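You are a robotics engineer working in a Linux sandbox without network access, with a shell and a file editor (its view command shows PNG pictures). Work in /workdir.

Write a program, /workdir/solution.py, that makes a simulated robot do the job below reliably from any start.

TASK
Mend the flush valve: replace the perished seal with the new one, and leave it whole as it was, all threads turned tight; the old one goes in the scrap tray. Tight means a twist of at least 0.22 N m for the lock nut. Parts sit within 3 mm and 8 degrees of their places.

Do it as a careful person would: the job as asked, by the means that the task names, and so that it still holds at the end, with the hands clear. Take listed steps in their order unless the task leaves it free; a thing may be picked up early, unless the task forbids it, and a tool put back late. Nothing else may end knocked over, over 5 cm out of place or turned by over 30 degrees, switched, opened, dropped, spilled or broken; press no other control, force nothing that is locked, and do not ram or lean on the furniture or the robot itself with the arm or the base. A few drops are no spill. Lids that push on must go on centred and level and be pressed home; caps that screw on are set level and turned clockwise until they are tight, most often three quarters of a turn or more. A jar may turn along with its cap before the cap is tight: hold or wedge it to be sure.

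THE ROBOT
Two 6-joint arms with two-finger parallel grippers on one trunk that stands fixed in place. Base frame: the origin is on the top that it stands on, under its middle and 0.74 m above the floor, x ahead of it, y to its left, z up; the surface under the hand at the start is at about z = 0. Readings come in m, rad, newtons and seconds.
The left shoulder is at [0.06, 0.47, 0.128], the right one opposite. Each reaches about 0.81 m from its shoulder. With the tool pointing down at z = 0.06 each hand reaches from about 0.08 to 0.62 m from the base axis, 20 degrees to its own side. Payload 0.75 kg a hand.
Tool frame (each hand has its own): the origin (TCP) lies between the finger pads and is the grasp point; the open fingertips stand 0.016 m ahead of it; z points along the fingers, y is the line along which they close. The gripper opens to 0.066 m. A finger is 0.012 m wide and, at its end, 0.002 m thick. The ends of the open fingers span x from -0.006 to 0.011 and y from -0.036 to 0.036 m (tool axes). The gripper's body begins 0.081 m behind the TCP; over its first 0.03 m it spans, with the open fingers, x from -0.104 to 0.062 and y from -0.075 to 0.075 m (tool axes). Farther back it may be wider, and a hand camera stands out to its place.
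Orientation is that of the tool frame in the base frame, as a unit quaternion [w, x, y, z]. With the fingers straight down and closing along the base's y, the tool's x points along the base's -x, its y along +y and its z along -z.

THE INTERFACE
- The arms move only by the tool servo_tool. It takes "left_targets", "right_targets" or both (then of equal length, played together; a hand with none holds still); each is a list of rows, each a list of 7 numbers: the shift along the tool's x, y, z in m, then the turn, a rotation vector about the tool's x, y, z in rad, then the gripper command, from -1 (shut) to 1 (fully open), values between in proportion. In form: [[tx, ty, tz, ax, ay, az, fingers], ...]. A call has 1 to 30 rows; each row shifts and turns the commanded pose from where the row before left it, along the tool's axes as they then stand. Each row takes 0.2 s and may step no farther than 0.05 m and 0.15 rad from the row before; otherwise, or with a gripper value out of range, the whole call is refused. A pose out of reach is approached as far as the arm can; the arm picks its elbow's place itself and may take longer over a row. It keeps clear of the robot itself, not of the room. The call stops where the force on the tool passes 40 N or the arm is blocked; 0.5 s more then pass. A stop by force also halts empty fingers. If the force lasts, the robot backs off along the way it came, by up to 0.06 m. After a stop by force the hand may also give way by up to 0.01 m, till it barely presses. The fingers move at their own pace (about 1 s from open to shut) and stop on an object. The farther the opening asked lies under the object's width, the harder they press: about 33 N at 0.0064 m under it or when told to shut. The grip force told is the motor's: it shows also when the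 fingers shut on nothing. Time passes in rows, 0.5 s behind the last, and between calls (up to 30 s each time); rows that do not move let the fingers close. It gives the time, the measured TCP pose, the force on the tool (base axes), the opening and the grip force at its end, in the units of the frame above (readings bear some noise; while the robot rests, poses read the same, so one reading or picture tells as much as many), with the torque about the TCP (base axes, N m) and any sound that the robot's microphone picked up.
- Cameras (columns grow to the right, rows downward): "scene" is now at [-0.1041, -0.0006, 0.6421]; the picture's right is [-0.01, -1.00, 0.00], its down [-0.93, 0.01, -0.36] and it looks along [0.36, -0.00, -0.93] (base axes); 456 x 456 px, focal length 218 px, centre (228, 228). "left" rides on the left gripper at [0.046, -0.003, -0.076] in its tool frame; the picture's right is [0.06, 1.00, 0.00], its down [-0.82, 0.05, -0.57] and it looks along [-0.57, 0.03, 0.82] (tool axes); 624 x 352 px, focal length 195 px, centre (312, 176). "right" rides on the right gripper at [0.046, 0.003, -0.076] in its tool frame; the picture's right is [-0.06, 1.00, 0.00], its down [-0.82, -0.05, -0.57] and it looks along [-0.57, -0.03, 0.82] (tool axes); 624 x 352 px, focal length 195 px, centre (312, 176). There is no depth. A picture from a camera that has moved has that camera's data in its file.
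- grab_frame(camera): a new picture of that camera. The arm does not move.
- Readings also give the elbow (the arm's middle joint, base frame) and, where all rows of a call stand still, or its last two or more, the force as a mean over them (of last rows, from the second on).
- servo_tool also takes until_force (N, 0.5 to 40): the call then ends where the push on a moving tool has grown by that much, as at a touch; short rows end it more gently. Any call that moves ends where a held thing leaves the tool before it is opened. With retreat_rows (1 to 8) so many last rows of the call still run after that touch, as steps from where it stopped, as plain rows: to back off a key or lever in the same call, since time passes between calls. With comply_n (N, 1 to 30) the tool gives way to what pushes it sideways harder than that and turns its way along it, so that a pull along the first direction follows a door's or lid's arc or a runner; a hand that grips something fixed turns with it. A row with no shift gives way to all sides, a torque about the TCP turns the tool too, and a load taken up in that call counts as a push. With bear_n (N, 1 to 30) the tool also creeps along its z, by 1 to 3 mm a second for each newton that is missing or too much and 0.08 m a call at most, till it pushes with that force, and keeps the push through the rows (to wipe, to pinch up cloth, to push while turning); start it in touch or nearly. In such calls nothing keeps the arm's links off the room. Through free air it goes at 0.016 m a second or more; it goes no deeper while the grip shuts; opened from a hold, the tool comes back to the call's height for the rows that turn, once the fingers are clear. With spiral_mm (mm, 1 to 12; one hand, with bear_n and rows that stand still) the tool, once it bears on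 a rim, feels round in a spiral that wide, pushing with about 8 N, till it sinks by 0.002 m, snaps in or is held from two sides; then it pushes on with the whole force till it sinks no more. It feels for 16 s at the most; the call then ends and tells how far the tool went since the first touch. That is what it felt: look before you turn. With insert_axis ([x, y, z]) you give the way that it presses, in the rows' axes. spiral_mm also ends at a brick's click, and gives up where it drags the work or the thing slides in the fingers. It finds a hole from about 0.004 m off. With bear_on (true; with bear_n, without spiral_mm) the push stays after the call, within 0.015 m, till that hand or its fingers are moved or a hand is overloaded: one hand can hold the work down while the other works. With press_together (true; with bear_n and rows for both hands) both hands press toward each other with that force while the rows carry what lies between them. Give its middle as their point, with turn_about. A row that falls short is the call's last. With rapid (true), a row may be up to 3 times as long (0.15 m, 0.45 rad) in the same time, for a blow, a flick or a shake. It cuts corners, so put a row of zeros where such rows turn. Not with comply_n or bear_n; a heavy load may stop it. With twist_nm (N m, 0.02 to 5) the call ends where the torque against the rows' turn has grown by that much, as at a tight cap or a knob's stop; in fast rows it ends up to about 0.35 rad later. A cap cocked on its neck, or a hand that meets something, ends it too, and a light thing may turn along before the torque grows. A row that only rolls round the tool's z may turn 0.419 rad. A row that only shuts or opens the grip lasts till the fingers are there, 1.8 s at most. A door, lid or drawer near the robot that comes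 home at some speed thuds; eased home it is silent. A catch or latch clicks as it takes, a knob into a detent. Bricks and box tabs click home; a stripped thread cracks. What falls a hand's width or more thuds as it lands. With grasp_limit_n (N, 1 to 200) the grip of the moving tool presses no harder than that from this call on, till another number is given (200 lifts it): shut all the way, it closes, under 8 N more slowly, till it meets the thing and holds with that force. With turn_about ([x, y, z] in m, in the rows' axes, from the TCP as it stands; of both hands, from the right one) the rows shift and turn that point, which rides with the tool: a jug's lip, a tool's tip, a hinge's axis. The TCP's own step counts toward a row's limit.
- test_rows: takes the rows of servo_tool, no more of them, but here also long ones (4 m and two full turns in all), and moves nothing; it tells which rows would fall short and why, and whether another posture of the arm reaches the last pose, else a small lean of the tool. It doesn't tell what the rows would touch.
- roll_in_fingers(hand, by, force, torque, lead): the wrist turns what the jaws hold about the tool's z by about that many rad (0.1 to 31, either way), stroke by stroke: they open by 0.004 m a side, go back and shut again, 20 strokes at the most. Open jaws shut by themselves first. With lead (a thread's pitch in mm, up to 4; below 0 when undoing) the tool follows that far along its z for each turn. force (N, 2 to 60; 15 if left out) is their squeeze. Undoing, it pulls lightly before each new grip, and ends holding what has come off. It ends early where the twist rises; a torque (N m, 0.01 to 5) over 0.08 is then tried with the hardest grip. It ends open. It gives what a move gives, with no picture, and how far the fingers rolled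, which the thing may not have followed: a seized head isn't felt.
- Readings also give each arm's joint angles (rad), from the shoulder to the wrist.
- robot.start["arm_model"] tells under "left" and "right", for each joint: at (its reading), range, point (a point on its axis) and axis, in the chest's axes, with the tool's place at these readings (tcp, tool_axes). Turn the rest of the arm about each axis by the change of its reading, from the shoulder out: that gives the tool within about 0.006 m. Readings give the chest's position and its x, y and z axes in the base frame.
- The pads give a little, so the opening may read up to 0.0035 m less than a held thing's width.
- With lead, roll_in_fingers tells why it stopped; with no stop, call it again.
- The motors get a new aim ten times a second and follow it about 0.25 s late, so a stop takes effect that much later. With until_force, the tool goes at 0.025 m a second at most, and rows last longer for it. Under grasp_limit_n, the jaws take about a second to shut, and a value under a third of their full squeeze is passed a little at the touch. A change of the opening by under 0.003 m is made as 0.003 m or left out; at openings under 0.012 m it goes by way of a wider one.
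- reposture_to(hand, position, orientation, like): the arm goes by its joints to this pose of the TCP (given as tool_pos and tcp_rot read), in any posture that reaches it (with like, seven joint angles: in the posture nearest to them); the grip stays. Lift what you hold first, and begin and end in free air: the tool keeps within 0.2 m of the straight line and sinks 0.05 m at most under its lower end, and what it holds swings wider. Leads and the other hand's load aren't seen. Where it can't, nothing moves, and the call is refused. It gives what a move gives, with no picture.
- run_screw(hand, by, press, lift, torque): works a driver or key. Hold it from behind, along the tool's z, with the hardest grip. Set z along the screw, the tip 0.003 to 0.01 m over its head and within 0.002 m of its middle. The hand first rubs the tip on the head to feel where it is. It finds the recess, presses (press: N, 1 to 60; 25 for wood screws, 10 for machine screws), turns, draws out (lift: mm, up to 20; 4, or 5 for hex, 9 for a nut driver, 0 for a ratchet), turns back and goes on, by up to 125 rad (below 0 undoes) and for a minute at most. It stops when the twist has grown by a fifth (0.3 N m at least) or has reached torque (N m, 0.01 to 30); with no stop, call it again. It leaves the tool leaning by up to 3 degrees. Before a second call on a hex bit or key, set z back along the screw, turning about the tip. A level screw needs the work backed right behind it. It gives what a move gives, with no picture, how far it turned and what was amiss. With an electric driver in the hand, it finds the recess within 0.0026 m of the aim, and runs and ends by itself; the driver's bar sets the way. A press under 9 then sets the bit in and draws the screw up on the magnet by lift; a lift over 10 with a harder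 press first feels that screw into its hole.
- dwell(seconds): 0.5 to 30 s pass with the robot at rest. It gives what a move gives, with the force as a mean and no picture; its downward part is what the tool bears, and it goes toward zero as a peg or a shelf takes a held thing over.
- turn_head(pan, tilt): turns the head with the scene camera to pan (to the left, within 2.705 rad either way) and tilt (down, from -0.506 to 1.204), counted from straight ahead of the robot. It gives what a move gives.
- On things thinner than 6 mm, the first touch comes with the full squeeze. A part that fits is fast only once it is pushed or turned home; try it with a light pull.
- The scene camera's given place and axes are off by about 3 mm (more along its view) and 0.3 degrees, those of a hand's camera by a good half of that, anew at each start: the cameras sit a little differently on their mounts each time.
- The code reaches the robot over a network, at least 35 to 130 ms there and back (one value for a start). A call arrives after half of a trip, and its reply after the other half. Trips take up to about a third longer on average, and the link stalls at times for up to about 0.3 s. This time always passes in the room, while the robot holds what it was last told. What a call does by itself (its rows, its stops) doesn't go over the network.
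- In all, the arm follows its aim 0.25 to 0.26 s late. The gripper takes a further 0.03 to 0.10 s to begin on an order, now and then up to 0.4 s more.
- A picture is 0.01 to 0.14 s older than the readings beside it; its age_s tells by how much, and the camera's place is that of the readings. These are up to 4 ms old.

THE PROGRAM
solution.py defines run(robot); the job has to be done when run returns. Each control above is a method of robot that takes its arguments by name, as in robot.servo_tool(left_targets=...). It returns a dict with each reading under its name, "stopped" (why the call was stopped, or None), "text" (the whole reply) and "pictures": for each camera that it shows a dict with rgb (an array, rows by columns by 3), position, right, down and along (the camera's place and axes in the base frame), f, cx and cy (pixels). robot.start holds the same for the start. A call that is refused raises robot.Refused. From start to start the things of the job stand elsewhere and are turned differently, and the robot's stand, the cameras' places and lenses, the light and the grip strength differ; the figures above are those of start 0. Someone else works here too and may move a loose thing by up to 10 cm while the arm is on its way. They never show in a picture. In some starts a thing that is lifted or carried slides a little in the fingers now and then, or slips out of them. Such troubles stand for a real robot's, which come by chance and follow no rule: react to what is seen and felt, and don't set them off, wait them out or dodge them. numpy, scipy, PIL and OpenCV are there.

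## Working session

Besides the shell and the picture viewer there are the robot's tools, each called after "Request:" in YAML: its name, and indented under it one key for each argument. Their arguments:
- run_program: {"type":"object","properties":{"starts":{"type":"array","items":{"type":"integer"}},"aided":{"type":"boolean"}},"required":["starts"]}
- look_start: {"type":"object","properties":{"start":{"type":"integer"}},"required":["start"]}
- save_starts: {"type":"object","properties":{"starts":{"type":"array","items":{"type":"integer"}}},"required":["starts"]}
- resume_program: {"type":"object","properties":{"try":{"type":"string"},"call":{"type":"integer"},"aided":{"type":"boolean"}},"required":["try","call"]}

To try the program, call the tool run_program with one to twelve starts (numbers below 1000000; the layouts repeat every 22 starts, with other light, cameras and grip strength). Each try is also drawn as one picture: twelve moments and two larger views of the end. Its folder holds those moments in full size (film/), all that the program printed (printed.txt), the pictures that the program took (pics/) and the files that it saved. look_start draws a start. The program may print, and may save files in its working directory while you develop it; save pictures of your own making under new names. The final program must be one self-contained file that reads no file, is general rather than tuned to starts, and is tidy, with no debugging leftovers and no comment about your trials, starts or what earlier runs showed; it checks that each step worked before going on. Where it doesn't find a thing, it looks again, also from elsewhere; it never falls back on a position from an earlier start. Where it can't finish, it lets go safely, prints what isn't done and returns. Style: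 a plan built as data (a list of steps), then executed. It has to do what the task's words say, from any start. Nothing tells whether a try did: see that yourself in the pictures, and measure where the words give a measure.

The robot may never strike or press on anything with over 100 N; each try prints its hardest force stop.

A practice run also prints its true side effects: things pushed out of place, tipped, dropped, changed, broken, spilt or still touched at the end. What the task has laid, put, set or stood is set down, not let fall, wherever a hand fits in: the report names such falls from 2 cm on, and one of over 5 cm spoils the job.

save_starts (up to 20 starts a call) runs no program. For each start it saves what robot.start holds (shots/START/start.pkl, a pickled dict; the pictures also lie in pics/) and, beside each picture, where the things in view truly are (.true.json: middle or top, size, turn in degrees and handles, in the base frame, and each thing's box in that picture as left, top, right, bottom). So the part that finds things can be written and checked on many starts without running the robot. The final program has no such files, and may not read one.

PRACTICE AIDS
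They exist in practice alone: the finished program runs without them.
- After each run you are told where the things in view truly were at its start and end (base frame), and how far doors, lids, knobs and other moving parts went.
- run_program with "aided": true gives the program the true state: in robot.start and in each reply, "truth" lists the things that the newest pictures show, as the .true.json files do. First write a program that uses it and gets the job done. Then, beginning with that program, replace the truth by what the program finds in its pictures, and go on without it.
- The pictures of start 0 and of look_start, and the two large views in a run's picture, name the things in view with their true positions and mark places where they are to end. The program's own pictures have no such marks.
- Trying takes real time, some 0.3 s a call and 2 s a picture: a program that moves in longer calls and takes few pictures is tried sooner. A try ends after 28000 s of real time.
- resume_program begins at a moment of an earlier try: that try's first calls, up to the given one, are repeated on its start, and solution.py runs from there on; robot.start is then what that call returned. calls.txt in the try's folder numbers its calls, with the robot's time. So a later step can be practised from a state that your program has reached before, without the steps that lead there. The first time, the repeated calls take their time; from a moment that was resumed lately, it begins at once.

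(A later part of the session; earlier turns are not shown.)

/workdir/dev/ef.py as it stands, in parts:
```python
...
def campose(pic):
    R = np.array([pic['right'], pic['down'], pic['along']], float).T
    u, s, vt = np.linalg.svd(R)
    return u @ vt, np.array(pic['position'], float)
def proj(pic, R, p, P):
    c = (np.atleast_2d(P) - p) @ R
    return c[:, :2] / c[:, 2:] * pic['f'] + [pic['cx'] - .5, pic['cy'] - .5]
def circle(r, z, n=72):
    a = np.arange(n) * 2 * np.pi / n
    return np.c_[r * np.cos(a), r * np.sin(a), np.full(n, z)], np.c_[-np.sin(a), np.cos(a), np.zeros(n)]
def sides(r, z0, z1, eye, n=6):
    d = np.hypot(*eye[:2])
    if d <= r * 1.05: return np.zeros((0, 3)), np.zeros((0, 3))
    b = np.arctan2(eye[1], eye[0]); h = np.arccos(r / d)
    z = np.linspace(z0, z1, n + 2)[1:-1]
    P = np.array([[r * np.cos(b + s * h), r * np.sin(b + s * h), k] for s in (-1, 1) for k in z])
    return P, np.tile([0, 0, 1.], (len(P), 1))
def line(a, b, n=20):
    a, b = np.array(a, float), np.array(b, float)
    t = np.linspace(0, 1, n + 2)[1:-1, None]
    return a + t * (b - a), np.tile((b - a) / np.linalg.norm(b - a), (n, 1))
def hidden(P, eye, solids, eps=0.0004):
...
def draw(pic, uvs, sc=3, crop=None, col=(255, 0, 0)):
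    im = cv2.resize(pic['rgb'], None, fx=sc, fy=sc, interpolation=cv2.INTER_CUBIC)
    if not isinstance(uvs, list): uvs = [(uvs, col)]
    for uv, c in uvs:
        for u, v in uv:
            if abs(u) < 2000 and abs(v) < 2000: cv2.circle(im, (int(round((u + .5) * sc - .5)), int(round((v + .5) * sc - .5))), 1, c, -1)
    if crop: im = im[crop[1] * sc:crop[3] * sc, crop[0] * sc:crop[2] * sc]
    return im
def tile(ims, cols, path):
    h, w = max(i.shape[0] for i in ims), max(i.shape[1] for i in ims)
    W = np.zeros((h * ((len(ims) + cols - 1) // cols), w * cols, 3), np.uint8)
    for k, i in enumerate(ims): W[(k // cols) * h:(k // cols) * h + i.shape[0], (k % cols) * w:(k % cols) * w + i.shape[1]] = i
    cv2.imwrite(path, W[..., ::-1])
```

View /tmp/a.png

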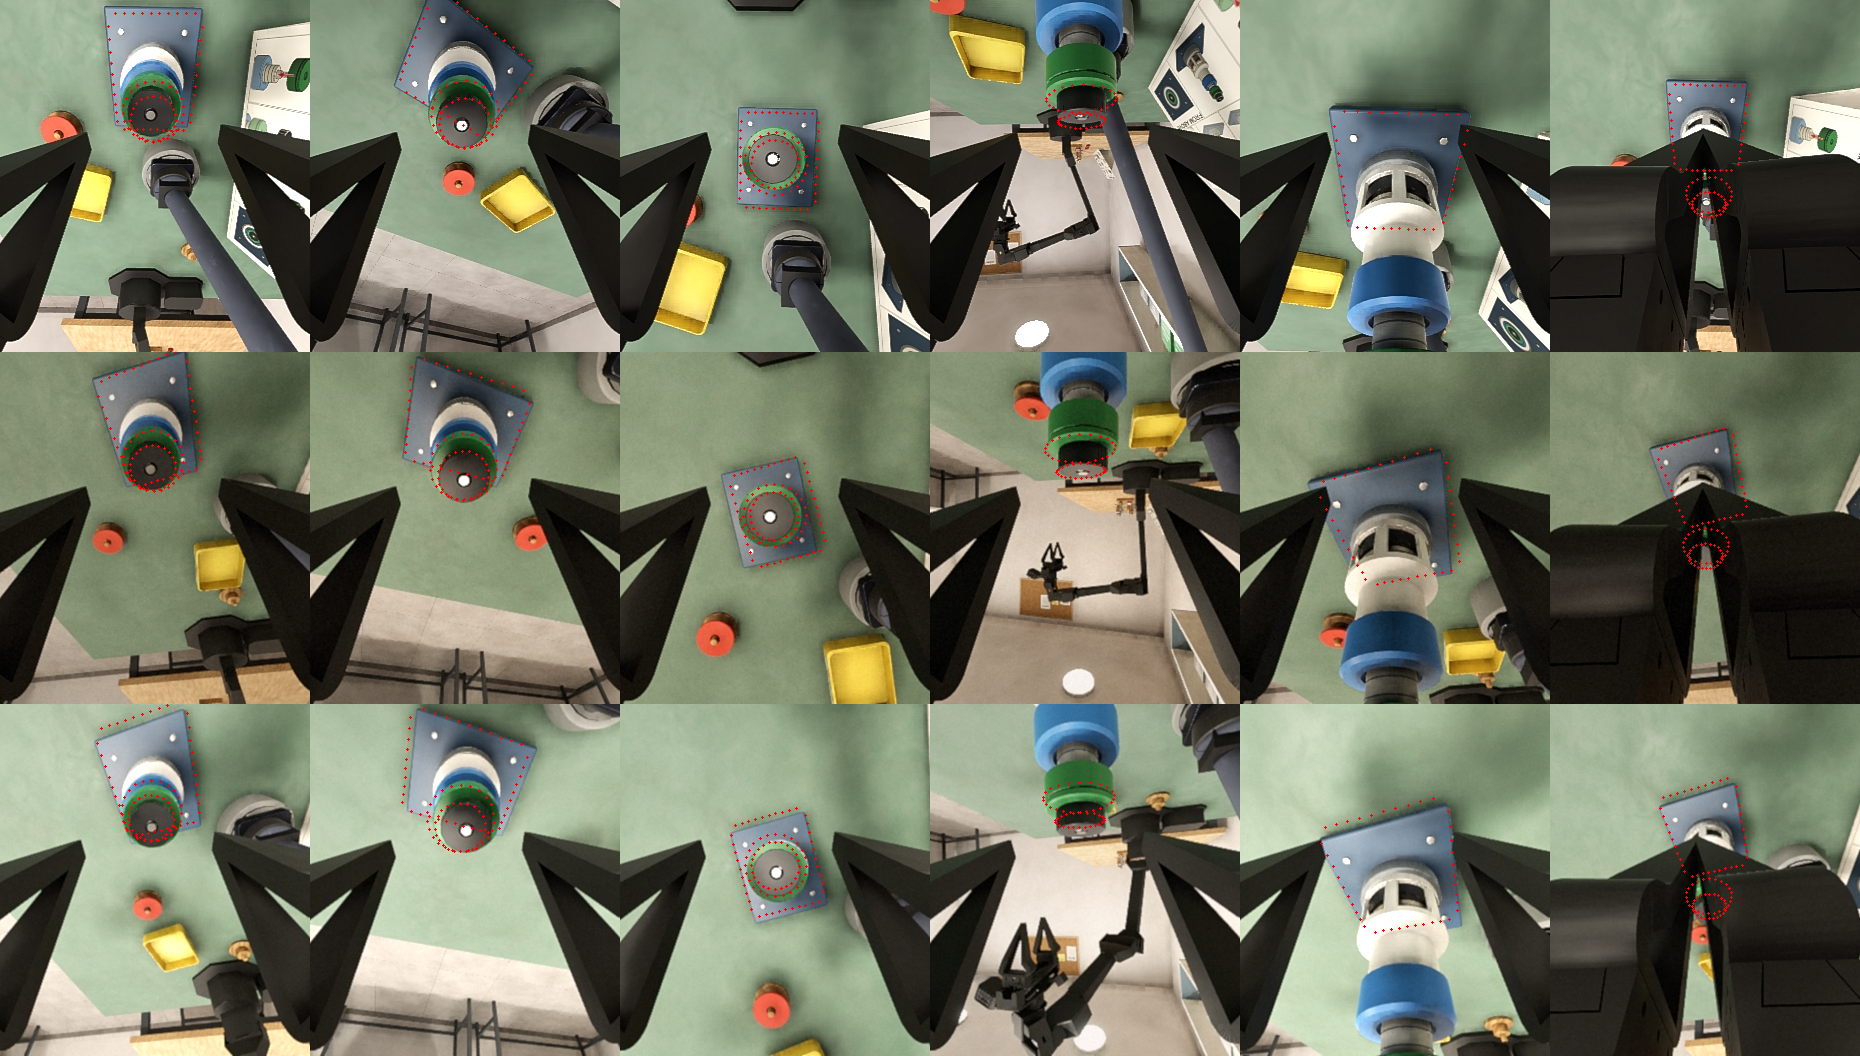

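```bash
cd /workdir; cat >> dev/ef.py <<'EOF'

def cam_in_tool(e):
    R, p = campose(e['pic'])
    return e['R'].T @ R, e['R'].T @ (p - e['p'])
def feat(pic):
    if 'lab' not in pic:
        lab = cv2.cvtColor(pic['rgb'].astype(np.float32) / 255, cv2.COLOR_RGB2Lab)
        pic['lab'] = cv2.GaussianBlur(lab, (0, 0), 0.6)
    return pic['lab']
def search(pic, uv, nrm, L):
    lab = feat(pic)
    s = np.arange(-L - 1, L + 1.01, 0.5)
    tan = np.c_[-nrm[:, 1], nrm[:, 0]]
    prof = 0
    for k in (-1, 0, 1):
        xy = (uv[:, None] + s[None, :, None] * nrm[:, None] + k * tan[:, None]).astype(np.float32)
        prof = prof + cv2.remap(lab, xy[..., 0], xy[..., 1], cv2.INTER_CUBIC, borderMode=cv2.BORDER_REPLICATE) / 3
    g = np.linalg.norm(prof[:, 2:] - prof[:, :-2], axis=2)
    return s[1:-1], g, prof
def peaks(s, g, K=3, thr=3.0):
    m = (g[:, 1:-1] >= g[:, :-2]) & (g[:, 1:-1] > g[:, 2:]) & (g[:, 1:-1] > thr)
    den = g[:, :-2] - 2 * g[:, 1:-1] + g[:, 2:]
    pos = s[1:-1] + 0.25 * (g[:, :-2] - g[:, 2:]) / np.where(den < -1e-9, den, -1)
    val = np.where(m, g[:, 1:-1], 0)
    idx = np.argsort(-val, axis=1)[:, :K]
    return np.take_along_axis(pos, idx, 1), np.take_along_axis(val, idx, 1)
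def finger_mask(e):
    pic = e['pic']; Rc, pc = cam_in_tool(e); m = np.zeros(pic['rgb'].shape[:2], np.uint8)
    for sg in (-1, 1):
        h = e['w'] / 2
        P = np.array([[x, sg * (h + y), z] for x, y, z in [(.007, 0, .017), (.007, .003, .017), (-.007, 0, .017), (.011, 0, -.03), (-.02, 0, -.05), (.012, .025, -.02), (.012, 0.06, -.03), (-.03, .06, -.06), (-.04, 0, -.075)]])
        uv = proj(pic, Rc, pc, P)
        cv2.fillConvexPoly(m, cv2.convexHull(np.round(uv).astype(np.int32)), 1)
    return cv2.dilate(m, np.ones((9, 9), np.uint8)) > 0
EOF
cat > /tmp/t.py <<'EOF'
import sys; sys.path.insert(0,'dev')
from ef import *
ims=[]
for s in (0,10,12):
    D=pickle.load(open(f'runs/005_start{s}/log.pkl','rb')); V=D['V']
    for k in (1,10,14):
        Rc,pc=cam_in_tool(D['log'][k]); print(s,pc,Rot.from_matrix(Rc).as_euler('xyz',degrees=True))
    for k in (23,25,27):
        e=D['log'][k]; pic=e['pic']; Rc,pc=cam_in_tool(e)
        h=e['w']/2; print(e['w'])
        P=np.array([[x,sg*h,z] for sg in (-1,1) for x in (-.006,0,.006) for z in (0.016,0,-.016)])
        im=draw(pic,proj(pic,Rc,pc,P),2)
        m=cv2.resize(finger_mask(e).astype(np.uint8),None,fx=2,fy=2)
        im=(255*(im/255.)**0.6).astype(np.uint8)
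        cv2.drawContours(im,cv2.findContours(m,cv2.RETR_LIST,cv2.CHAIN_APPROX_NONE)[0],-1,(255,255,0),1)
        ims.append(im[180:580,300:940])
tile(ims,3,'/tmp/a.png')
EOF
python3 /tmp/t.py
```

```text
0 [ 0.0467  0.0033 -0.0755] [-35.1027  -0.019   93.3693]
0 [ 0.0466  0.003  -0.0763] [-35.0247  -0.095   93.3082]
0 [ 0.0467  0.0032 -0.076 ] [-34.9912  -0.0508  93.281 ]
0.066
0.033
0.0
10 [ 0.0464  0.0037 -0.0756] [-35.078    0.0329  93.4111]
10 [ 0.0471  0.0031 -0.0762] [-35.182    0.0553  93.4695]
10 [ 0.0465  0.0035 -0.0766] [-35.1532  -0.0966  93.3403]
0.0659
0.033
0.0
12 [ 0.0463  0.002  -0.0755] [-35.1114   0.0079  93.3164]
12 [ 0.0461  0.0027 -0.0763] [-35.1138   0.0429  93.3625]
12 [ 0.046   0.0021 -0.0765] [-35.1018   0.0845  93.4449]
0.066
0.0329
0.0
```

View /tmp/a.png

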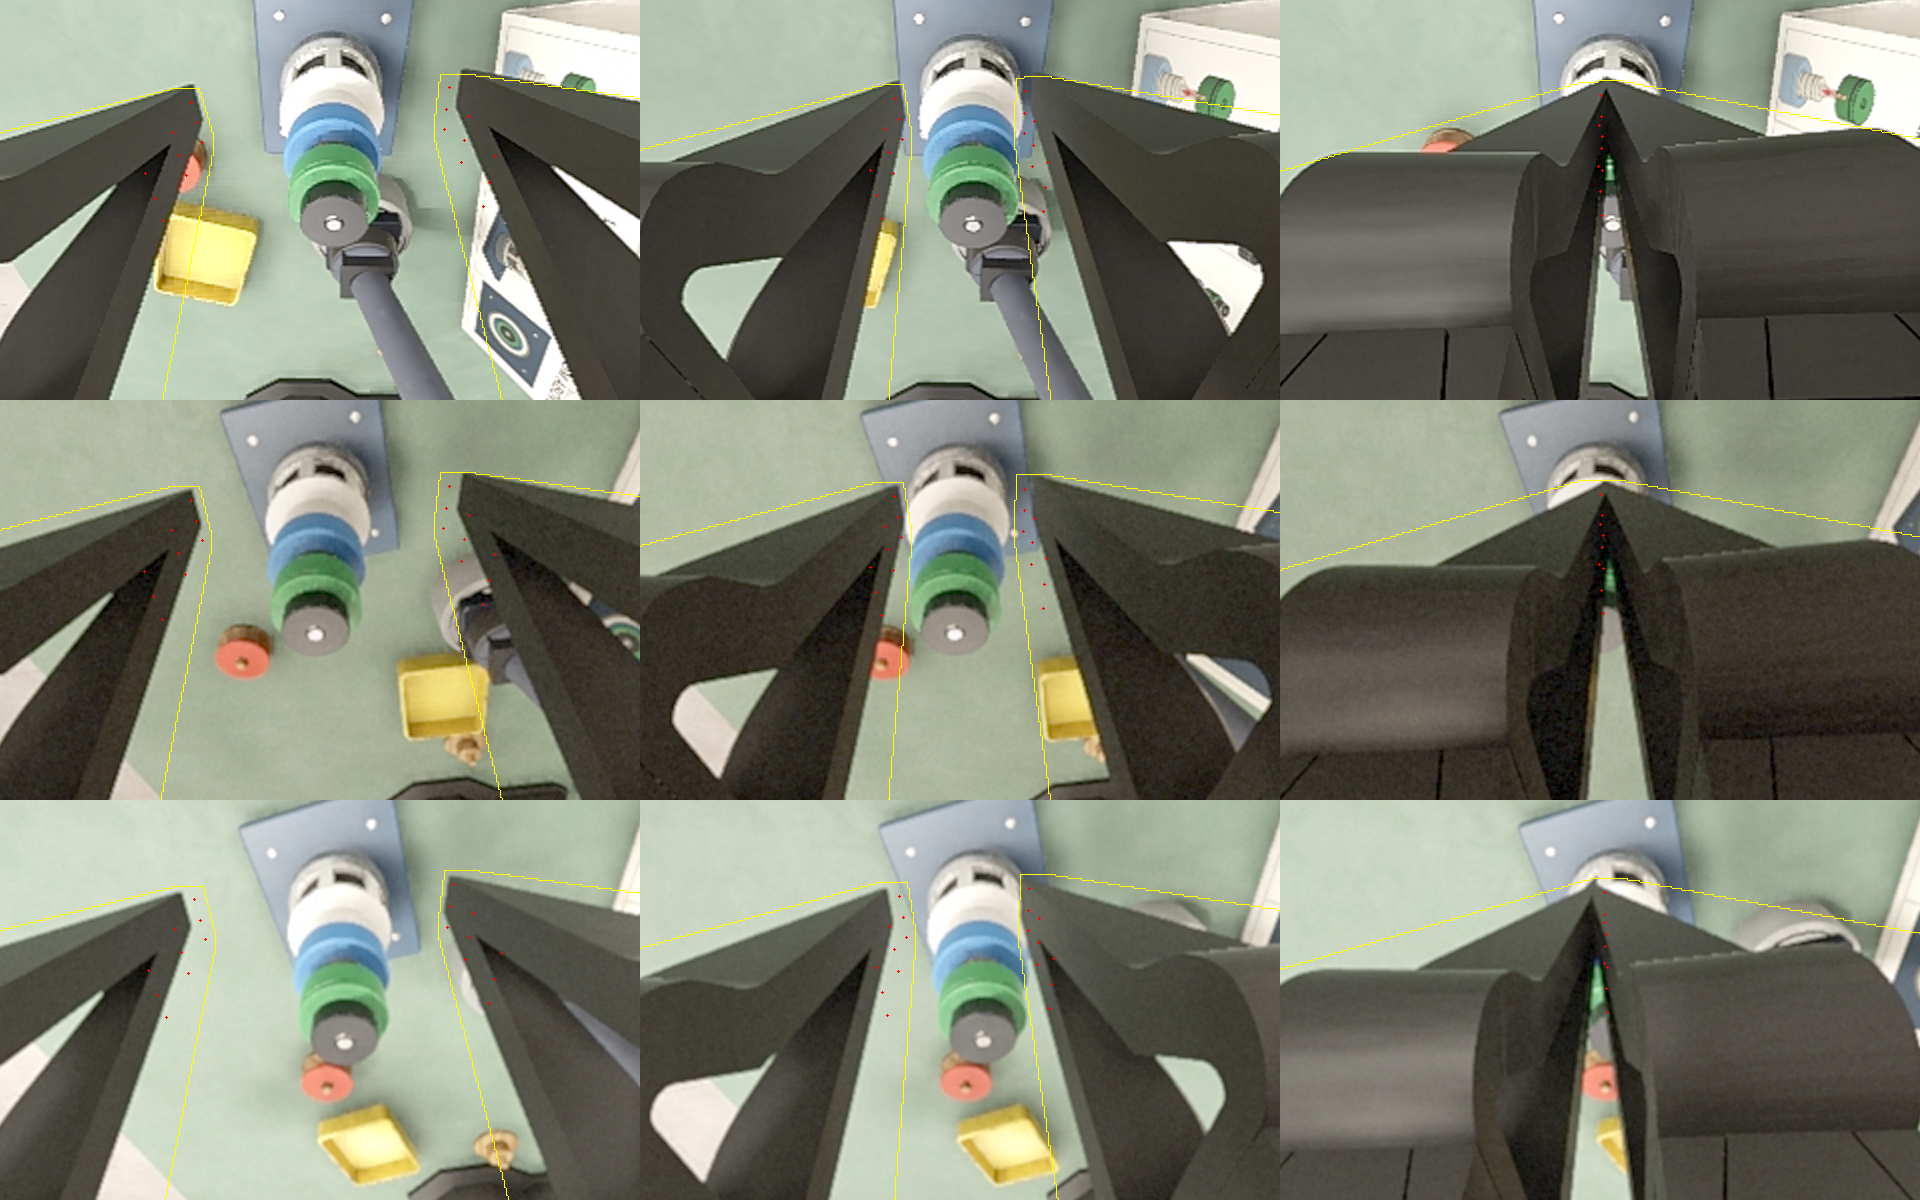

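```bash
cd /workdir; cat >> dev/ef.py <<'EOF'

def jac(pic, R, p, P, nrm, c0):
    """d(normal pixel offset)/d(object shift, object turn about c0)."""
    c = (P - p) @ R
    n3 = np.c_[nrm, -(nrm * c[:, :2]).sum(1) / c[:, 2]] * (pic['f'] / c[:, 2:])
    gw = n3 @ R.T
    return np.c_[gw, np.cross(P - c0, gw)]
def moved(R, p, d, c0):
    """camera pose in the object's frame after the object moved by d about c0"""
    Q = Rot.from_rotvec(d[3:]).as_matrix()
    return Q.T @ R, Q.T @ (p - c0 - d[:3]) + c0
def prep(pic, R, p, model, mask):
    P, T, ids = model(p)
    c = (P - p) @ R
    uv = proj(pic, R, p, P)
    t = proj(pic, R, p, P + 1e-4 * T) - uv
    t /= np.linalg.norm(t, axis=1, keepdims=True) + 1e-12
    H, W = mask.shape
    ok = (c[:, 2] > 0.02) & (uv[:, 0] > 3) & (uv[:, 0] < W - 4) & (uv[:, 1] > 3) & (uv[:, 1] < H - 4)
    ok[ok] = ~mask[uv[ok, 1].round().astype(int), uv[ok, 0].round().astype(int)]
    return P[ok], uv[ok], np.c_[t[ok, 1], -t[ok, 0]], ids[ok]
def coarse(pic, R, p, model, mask, sig, c0, L=20):
    P, uv, nrm, ids = prep(pic, R, p, model, mask)
    s, g, _ = search(pic, uv, nrm, L)
    g = np.minimum(g, 12)
    J = jac(pic, R, p, P, nrm, c0)
    rng = np.random.default_rng(0)
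    mu, C = np.zeros(6), np.diag(np.array(sig) ** 2)
    for sm in (4, 3, 3, 2, 2, 1.5, 1):
        gs = gaussian_filter1d(g, sm, axis=1)
        D = rng.multivariate_normal(mu, C, 1500)
        k = np.clip(np.round((D @ J.T - s[0]) * 2).astype(int), 0, len(s) - 1)
        sc = gs[np.arange(len(P)), k].mean(1) - 0.02 * ((D / sig) ** 2).sum(1)
        E = D[np.argsort(-sc)[:60]]
        mu, C = E.mean(0), np.cov(E.T) * 1.3
    return moved(R, p, mu, c0)
def refine(pic, R, p, model, mask, sig, c0, Ls=(3, 2, 1.5)):
    for L in Ls:
        P, uv, nrm, ids = prep(pic, R, p, model, mask)
        s, g, _ = search(pic, uv, nrm, L + 1)
        pos, val = peaks(s, g)
        J = jac(pic, R, p, P, nrm, c0)
        d = np.zeros(6)
        for it in range(6):
            r = pos - (J @ d)[:, None]
            k = np.argmax(np.sqrt(val) * np.exp(-r ** 2 / (2 * (L / 2) ** 2)), 1)
            r, v = r[np.arange(len(k)), k], val[np.arange(len(k)), k]
            w = np.minimum(v / 10, 1) * np.maximum(1 - (r / L) ** 2, 0) ** 2 / 0.5 ** 2
            Hs = J.T @ (J * w[:, None]) + np.diag(1 / np.array(sig) ** 2)
            d = d + np.linalg.solve(Hs, J.T @ (w * r) - d / np.array(sig) ** 2)
        R, p = moved(R, p, d, c0)
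    return R, p, dict(P=P, uv=uv + nrm * (J @ d)[:, None], nrm=nrm, ids=ids, r=r, v=v, w=w, cov=np.linalg.inv(Hs))

def valve_model(dm, parts=('nut', 'head', 'float', 'cage')):
    solids = [(dm['seat_r'], 0, dm['seat_z'])]
    if 'cage' in parts: solids += [(dm['cage_r'], 0.034, dm['cage_z']), (dm['neck_r'], 0.034, 0.114)]
    if 'float' in parts: solids += [(dm['float_r'], 0.1145, 0.137), (0.014, 0.1, 0.161)]
    if 'head' in parts: solids += [(dm['head_r'], 0.153, 0.172)]
    if 'nut' in parts: solids += [(dm['nut_r'], 0.173, 0.187)]
    def model(eye):
        E = []
        hx, hy, t = dm['hx'], dm['hy'], dm['t']
        for ax, sg in ((0, 1), (0, -1), (1, 1), (1, -1)):
            h = (hx, hy)[ax]; o = (hy, hx)[ax] - 0.006
            z = 0.0 if sg * eye[ax] > h else t
            mk = lambda k: (sg * h, k, z) if ax == 0 else (k, sg * h, z)
            if z > 0: E.append(('plate%d' % ax, *line(mk(-o), mk(o), 30)))
        def cyl(name, r, z0, z1, ch=0.0007):
            P, T = circle(r - ch, z1 - 0.0002); far = (P[:, :2] @ eye[:2]) < r * r
            if eye[2] > z1: E.append((name + '_top', P[far], T[far]))
            P, T = circle(r - 0.0002, z0 + ch); near = (P[:, :2] @ eye[:2]) > r * r
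            if eye[2] > z0: E.append((name + '_foot', P[near], T[near]))
            E.append((name + '_side', *sides(r, z0, z1, eye)))
        if 'nut' in parts: cyl('nut', dm['nut_r'], 0.173, 0.187, 0.0003)
        if 'head' in parts: cyl('head', dm['head_r'], 0.153, 0.173)
        if 'float' in parts: cyl('float', dm['float_r'], 0.114, 0.138)
        if 'cage' in parts:
            E.append(('neck_side', *sides(dm['neck_r'], 0.092, 0.114, eye)))
            E.append(('cage_side', *sides(dm['cage_r'], 0.036, dm['cage_z'], eye, 10)))
        E.append(('seat_side', *sides(dm['seat_r'], t, dm['seat_z'], eye)))
        P = np.vstack([e[1] for e in E]); T = np.vstack([e[2] for e in E]); ids = np.concatenate([[e[0]] * len(e[1]) for e in E])
        ok = ~hidden(P, eye, solids, 0.0009)
        return P[ok], T[ok], ids[ok]
    return model
DM = dict(hx=0.06, hy=0.075, t=0.0095, seat_r=0.04, seat_z=0.034, cage_r=0.0355, cage_z=0.08, neck_r=0.024, float_r=0.028, head_r=0.023, nut_r=0.016)
EOF
cat > /tmp/t.py <<'EOF'
import sys; sys.path.insert(0,'dev')
from ef import *
ims=[]; res={}
for s in (0,10,12):
    D=pickle.load(open(f'runs/005_start{s}/log.pkl','rb')); V=D['V']
    for k,e in enumerate(D['log'][:24]):
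        pic=e['pic']; R0,p0=campose(pic); p0=p0-V
        m=valve_model(DM); mask=finger_mask(e)
        sig=np.array([.005,.005,.005,.03,.03,.03]); c0=e['p']-V
        R,p=coarse(pic,R0,p0,m,mask,sig,c0)
        R,p,I=refine(pic,R,p,m,mask,sig*2,c0)
        Rc,pc=cam_in_tool(e); Rt=R@Rc.T; pt=p-Rt@pc
        print(s,e['tag'],'dp',((pt-c0)*1e3).round(1),'dR',Rot.from_matrix(Rt@e['R'].T).as_rotvec(degrees=True).round(2),'in %.2f rms %.2f'%((abs(I['r'])<1).mean(),I['r'][abs(I['r'])<1.5].std()))
        if k in (1,10,14,16,18,20): ims.append(draw(pic,I['uv'],2,(230,0,390,240)))
tile(ims,6,'/tmp/a.png')
EOF
python3 /tmp/t.py
```

```text
0 (0, 0, 0.29, 0, 0) dp [-2.1  3.6 -2.2] dR [0.56 0.08 0.67] in 0.95 rms 0.41
0 (0, 0, 0.25, 0, 0) dp [-1.1  4.1 -2.7] dR [0.47 0.59 0.51] in 0.97 rms 0.40
0 (0, 0, 0.22, 0, 0) dp [-1.6  4.1 -1.4] dR [0.22 0.23 1.  ] in 0.95 rms 0.45
0 (0, 0, 0.25, 0, 0) dp [-1.5  3.7 -1.5] dR [0.67 0.12 0.59] in 0.95 rms 0.44
0 (0, 0, 0.29, 0, 0) dp [-1.7  4.9 -2.5] dR [ 0.14  0.4  -0.99] in 0.97 rms 0.42
0 (0.02, 0, 0.25, 0, 0) dp [-1.7  4.1 -2.9] dR [0.38 0.09 0.37] in 0.97 rms 0.44
0 (-0.03, 0, 0.25, 0, 0) dp [-1.8  3.9 -1. ] dR [0.6  0.13 0.7 ] in 0.98 rms 0.39
0 (0, 0.02, 0.25, 0, 0) dp [-1.   5.1 -2.6] dR [ 0.02  0.64 -0.86] in 0.96 rms 0.43
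0 (0, -0.02, 0.25, 0, 0) dp [-1.9  3.5 -0.7] dR [ 0.69 -0.04  0.52] in 0.93 rms 0.44
0 (0, 0, 0.23, -30, 0) dp [-0.6  3.6 -1.5] dR [0.05 0.21 0.44] in 0.94 rms 0.45
0 (0, 0, 0.23, -60, 0) dp [ 0.4  2.2 -2.9] dR [ 0.23  0.52 -0.54] in 0.96 rms 0.42
0 (0, 0, 0.23, 30, 0) dp [-3.1  3.7 -2.3] dR [ 0.38  0.05 -0.28] in 0.99 rms 0.42
0 (0, 0, 0.23, 0, 0) dp [-0.8  4.1 -2.2] dR [ 0.28  0.49 -0.7 ] in 0.99 rms 0.43
0 (0, 0, 0.23, 0, -15) dp [-1.5  3.8 -4. ] dR [0.58 0.3  0.67] in 0.98 rms 0.39
0 (0, 0, 0.23, 0, -30) dp [-0.9  3.  -5.7] dR [0.8  0.71 1.2 ] in 0.99 rms 0.40
0 (0, 0, 0.23, 0, 20) dp [-1.   4.5 -0.8] dR [-0.12  0.26  0.71] in 0.98 rms 0.38
0 (-0.02, 0, 0.23, 0, 40) dp [-0.6  3.   0.7] dR [0.82 0.04 0.21] in 0.93 rms 0.39
0 (-0.04, 0, 0.22, 0, 55) dp [-0.1  2.6  1.6] dR [ 0.8  -0.1  -0.13] in 0.96 rms 0.38
0 (-0.08, 0, 0.22, 0, 20) dp [-1.5  4.4  1.2] dR [-0.27  0.37 -0.  ] in 0.96 rms 0.40
0 (-0.08, 0, 0.15, 0, 0) dp [-0.3  2.8  0. ] dR [0.07 0.29 0.84] in 0.94 rms 0.48
0 (-0.08, 0, 0.1, 0, 0) dp [-2.3  1.7 -1.9] dR [ 1.54  0.34 -0.86] in 0.86 rms 0.57
0 (-0.08, 0, 0.07, 0, 10) dp [-1.8  2.2  1.7] dR [-1.86  0.63 -0.75] in 0.86 rms 0.50
0 (-0.08, 0, 0.1, 0, 30) dp [1.6 1.  3.5] dR [-0.93 -0.3   1.18] in 0.82 rms 0.54
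0 (-0.08, 0, 0.25, 0, 0) dp [-1.5  6.2 -2.1] dR [-0.18  0.48  0.39] in 0.99 rms 0.35
10 (0, 0, 0.29, 0, 0) dp [-0.3  2.7 -3.7] dR [-0.53  1.29  3.09] in 0.95 rms 0.46
10 (0, 0, 0.25, 0, 0) dp [-0.3  1.8 -2.1] dR [-0.23  1.09  2.45] in 0.93 rms 0.52
10 (0, 0, 0.22, 0, 0) dp [-0.2  2.2 -2.6] dR [-0.51  1.33  3.15] in 0.94 rms 0.46
10 (0, 0, 0.25, 0, 0) dp [-0.3  2.1 -3.1] dR [-0.24  1.09  2.4 ] in 0.93 rms 0.48
10 (0, 0, 0.29, 0, 0) dp [-0.5  2.6 -3.9] dR [-0.4   1.19  2.84] in 0.96 rms 0.43
10 (0.02, 0, 0.25, 0, 0) dp [ 0.3  1.8 -4.3] dR [-0.33  1.31  3.76] in 0.98 rms 0.38
10 (-0.03, 0, 0.25, 0, 0) dp [-0.7  3.4 -2.4] dR [-0.76  1.22  3.47] in 0.97 rms 0.44
10 (0, 0.02, 0.25, 0, 0) dp [-0.3  2.  -3.2] dR [-0.47  1.24  2.52] in 0.97 rms 0.44
10 (0, -0.02, 0.25, 0, 0) dp [-0.8  1.4 -2.5] dR [-0.2   0.97  2.5 ] in 0.95 rms 0.44
10 (0, 0, 0.23, -30, 0) dp [ 0.3  1.2 -3.3] dR [-0.45  1.04  3.32] in 0.96 rms 0.45
10 (0, 0, 0.23, -60, 0) dp [ 0.3 -0.2 -3.2] dR [-0.21  0.96  2.76] in 0.95 rms 0.47
10 (0, 0, 0.23, 30, 0) dp [-1.6  2.  -2.2] dR [-0.17  0.93  2.55] in 0.95 rms 0.45
10 (0, 0, 0.23, 0, 0) dp [-0.2  2.2 -3.4] dR [-0.6   1.29  3.29] in 0.94 rms 0.44
10 (0, 0, 0.23, 0, -15) dp [-0.2  1.5 -4.1] dR [-0.08  2.38  2.64] in 0.98 rms 0.42
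10 (0, 0, 0.23, 0, -30) dp [-0.5  0.3 -5.9] dR [0.54 2.91 2.21] in 0.97 rms 0.41
10 (0, 0, 0.23, 0, 20) dp [ 0.4  2.5 -2.6] dR [-1.07 -0.09  2.61] in 0.98 rms 0.42
10 (-0.02, 0, 0.23, 0, 40) dp [ 1.3  2.1 -1. ] dR [-1.03 -1.51  4.25] in 0.93 rms 0.47
10 (-0.04, 0, 0.22, 0, 55) dp [ 0.5  1.5 -0.7] dR [-0.52 -2.27 -0.09] in 0.95 rms 0.43
10 (-0.08, 0, 0.22, 0, 20) dp [-0.3  1.4  0.3] dR [-0.93 -0.01  3.78] in 0.90 rms 0.49
10 (-0.08, 0, 0.15, 0, 0) dp [-1.   0.2  0.3] dR [-0.77  1.48  3.56] in 0.89 rms 0.50
10 (-0.08, 0, 0.1, 0, 0) dp [-0.8 -0.8 -2.6] dR [0.79 0.39 3.3 ] in 0.82 rms 0.53
10 (-0.08, 0, 0.07, 0, 10) dp [-2.1 -0.8  1. ] dR [-2.34  0.97  1.56] in 0.69 rms 0.63
10 (-0.08, 0, 0.1, 0, 30) dp [-2.  -2.7  2.1] dR [-2.2  -0.53  1.33] in 0.74 rms 0.61
10 (-0.08, 0, 0.25, 0, 0) dp [-1.9  3.  -1.7] dR [-0.73  1.37  2.96] in 0.97 rms 0.42
12 (0, 0, 0.29, 0, 0) dp [ 0.1 -1.9 -2.9] dR [-1.85  0.65 -1.24] in 0.88 rms 0.49
12 (0, 0, 0.25, 0, 0) dp [-0.8 -2.6 -1.9] dR [-1.77  0.08 -0.87] in 0.91 rms 0.45
12 (0, 0, 0.22, 0, 0) dp [-0.5 -2.9 -2.6] dR [-1.78  0.06 -0.95] in 0.89 rms 0.52
12 (0, 0, 0.25, 0, 0) dp [-0.6 -2.8 -2.9] dR [-1.77  0.07 -0.88] in 0.93 rms 0.43
12 (0, 0, 0.29, 0, 0) dp [-1.4 -2.4 -2.1] dR [-1.73  0.01 -0.84] in 0.90 rms 0.46
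12 (0.02, 0, 0.25, 0, 0) dp [-0.7 -2.7 -3.3] dR [-1.66  0.05 -1.03] in 0.93 rms 0.42
12 (-0.03, 0, 0.25, 0, 0) dp [-0.7 -2.7 -1.7] dR [-1.86  0.09 -0.94] in 0.90 rms 0.42
12 (0, 0.02, 0.25, 0, 0) dp [-0.7 -2.9 -2.6] dR [-1.8   0.11 -0.85] in 0.91 rms 0.44
12 (0, -0.02, 0.25, 0, 0) dp [-0.7 -3.3 -2.5] dR [-1.15  0.19 -0.48] in 0.93 rms 0.49
12 (0, 0, 0.23, -30, 0) dp [ 0.5 -2.3 -3.2] dR [-1.68  0.16 -0.8 ] in 0.95 rms 0.46
12 (0, 0, 0.23, -60, 0) dp [ 1.7 -2.  -3.1] dR [-1.48  0.15 -1.17] in 0.89 rms 0.49
12 (0, 0, 0.23, 30, 0) dp [-1.1 -4.2 -2.9] dR [-1.68 -0.08 -1.8 ] in 0.92 rms 0.49
12 (0, 0, 0.23, 0, 0) dp [-0.5 -2.7 -2.8] dR [-1.8   0.08 -0.85] in 0.92 rms 0.47
12 (0, 0, 0.23, 0, -15) dp [-0.1 -3.4 -2.4] dR [-1.17 -0.12 -0.47] in 0.92 rms 0.46
12 (0, 0, 0.23, 0, -30) dp [-0.4 -3.3 -3.9] dR [-1.32 -0.38 -1.51] in 0.96 rms 0.46
12 (0, 0, 0.23, 0, 20) dp [-0. -3. -4.] dR [-1.59  0.66  0.62] in 0.95 rms 0.48
12 (-0.02, 0, 0.23, 0, 40) dp [ 0.2 -2.2 -4.1] dR [-1.88  1.01 -0.58] in 0.92 rms 0.54
12 (-0.04, 0, 0.22, 0, 55) dp [ 0.6 -3.3 -5.6] dR [ 0.2   1.11 -0.06] in 0.92 rms 0.50
12 (-0.08, 0, 0.22, 0, 20) dp [-0.1 -4.2 -1.6] dR [-1.64  0.95 -0.77] in 0.88 rms 0.55
12 (-0.08, 0, 0.15, 0, 0) dp [-2.1 -5.2 -0.6] dR [-2.    0.66 -2.14] in 0.82 rms 0.58
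12 (-0.08, 0, 0.1, 0, 0) dp [-0.1 -6.1 -3.7] dR [ 0.14 -0.1  -1.1 ] in 0.78 rms 0.52
12 (-0.08, 0, 0.07, 0, 10) dp [ 3.1 -6.  -1.3] dR [-2.57  1.04  1.13] in 0.69 rms 0.69
12 (-0.08, 0, 0.1, 0, 30) dp [ 3.  -8.1 -1.7] dR [-2.38  1.02  1.41] in 0.72 rms 0.61
12 (-0.08, 0, 0.25, 0, 0) dp [-1.  -2.9 -1.8] dR [-1.82  0.6  -1.44] in 0.91 rms 0.50
```

View /tmp/a.png

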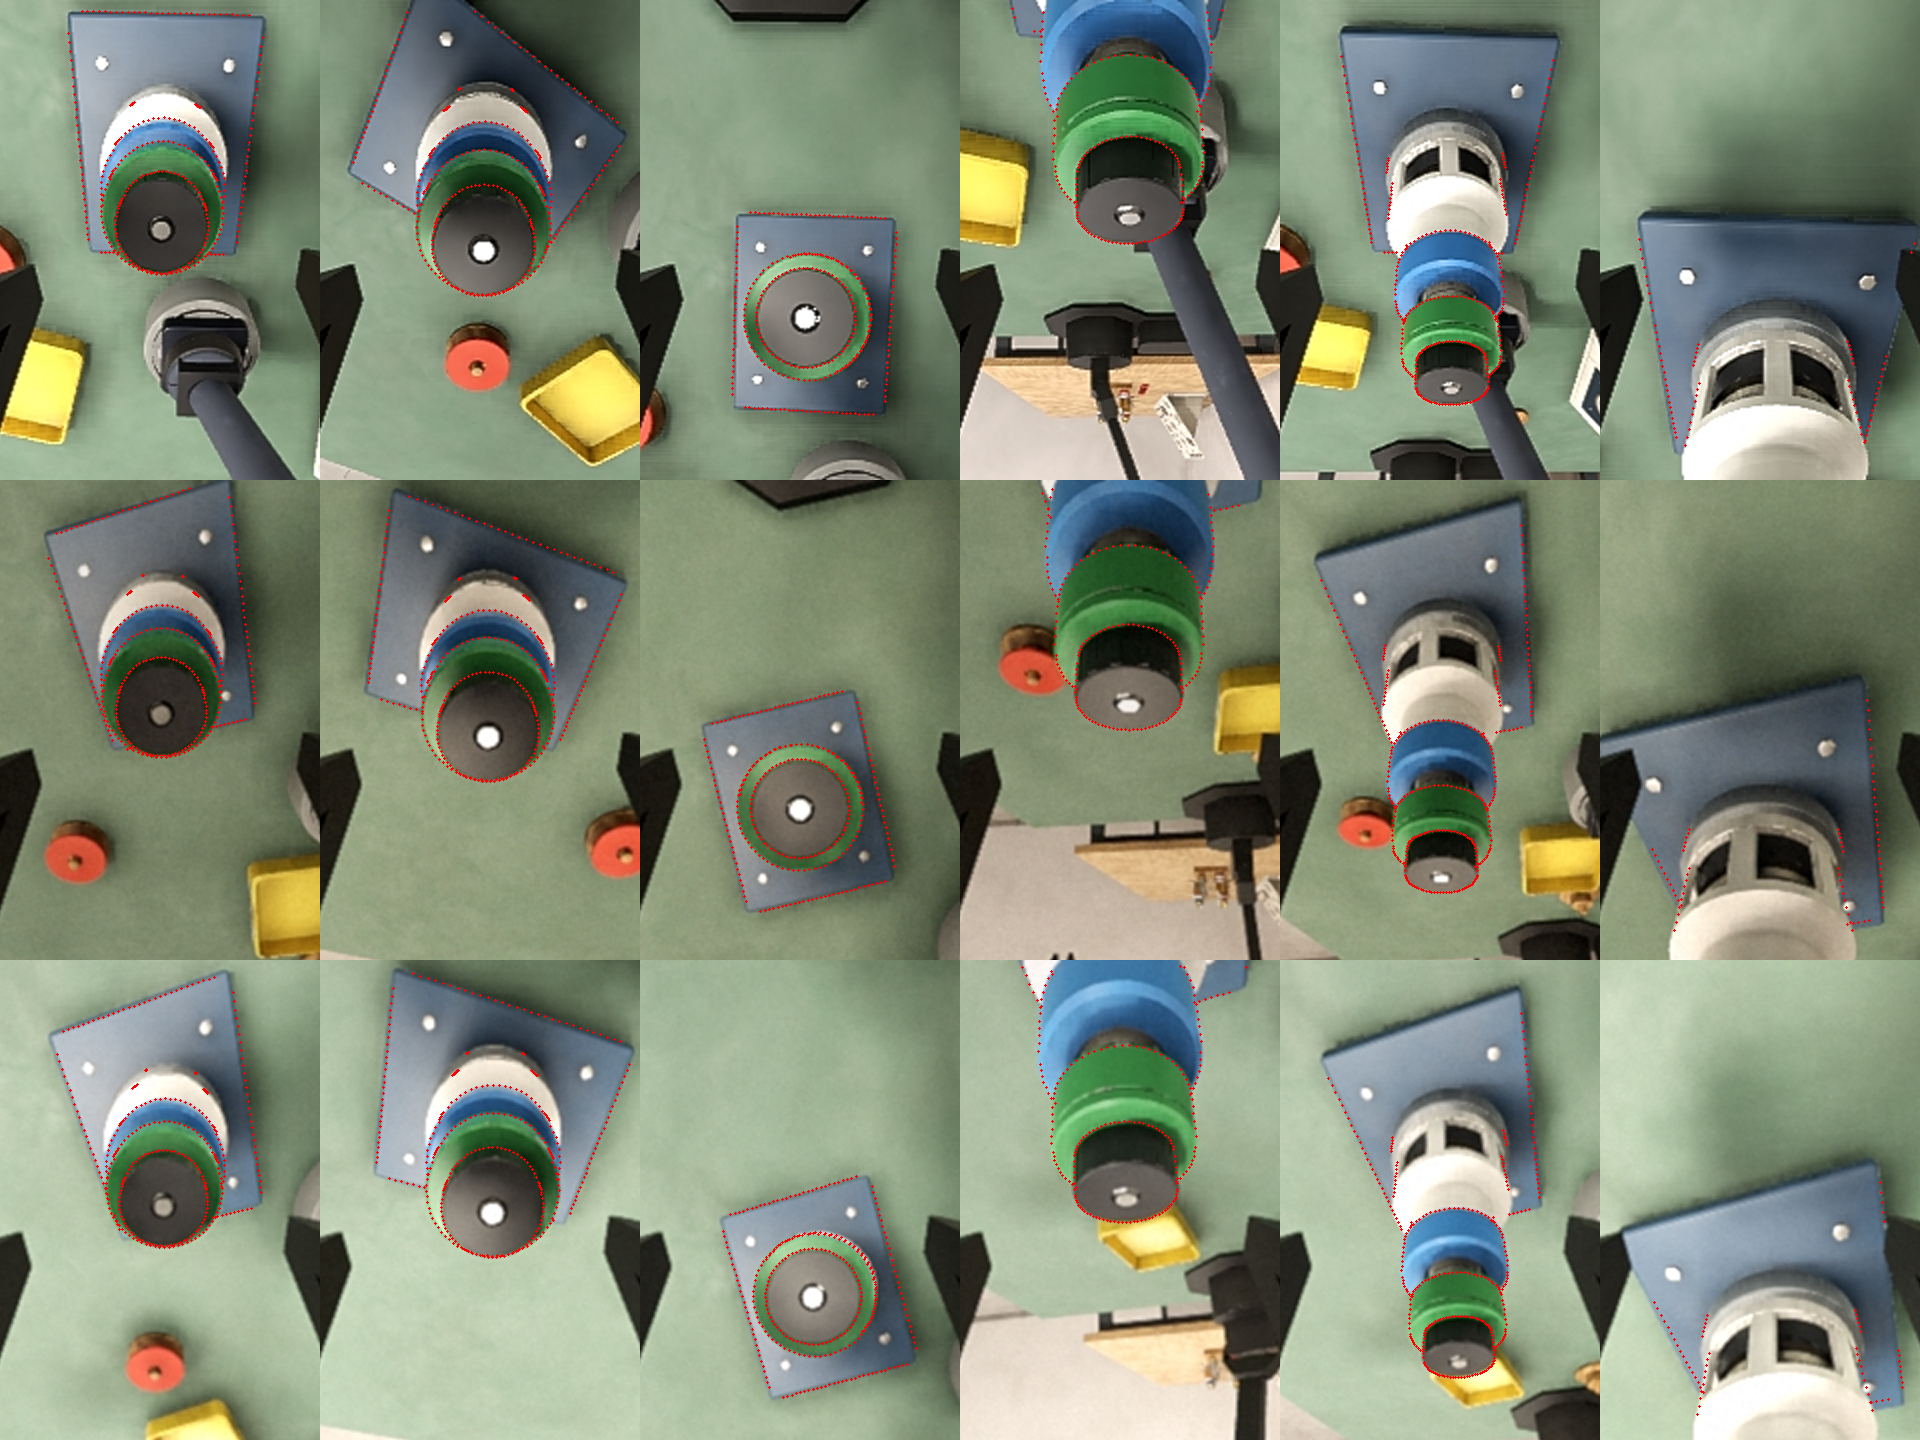

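```bash
cd /workdir; cat > /tmp/t.py <<'EOF'
import sys; sys.path.insert(0,'dev')
from ef import *
D=pickle.load(open(f'runs/005_start0/log.pkl','rb'))
ims=[]
for k in (23,25):
    im=D['log'][k]['pic']['rgb']
    im=(255*(im/255.)**0.5).astype(np.uint8)
    im=cv2.resize(im,None,fx=3,fy=3,interpolation=cv2.INTER_CUBIC)
    for u in range(0,624,20):
        cv2.line(im,(u*3+1,300),(u*3+1,310),(255,0,0)); cv2.putText(im,str(u),(u*3-10,325),0,.4,(255,0,0))
        for v in range(120,352,20): cv2.circle(im,(u*3+1,v*3+1),1,(255,0,0),-1)
    for v in range(120,352,20): cv2.putText(im,str(v),(2,v*3),0,.4,(255,255,0))
    ims.append(im[300:])
tile(ims,1,'/tmp/a.png')
EOF
python3 /tmp/t.py
```

```text
(no output)
```

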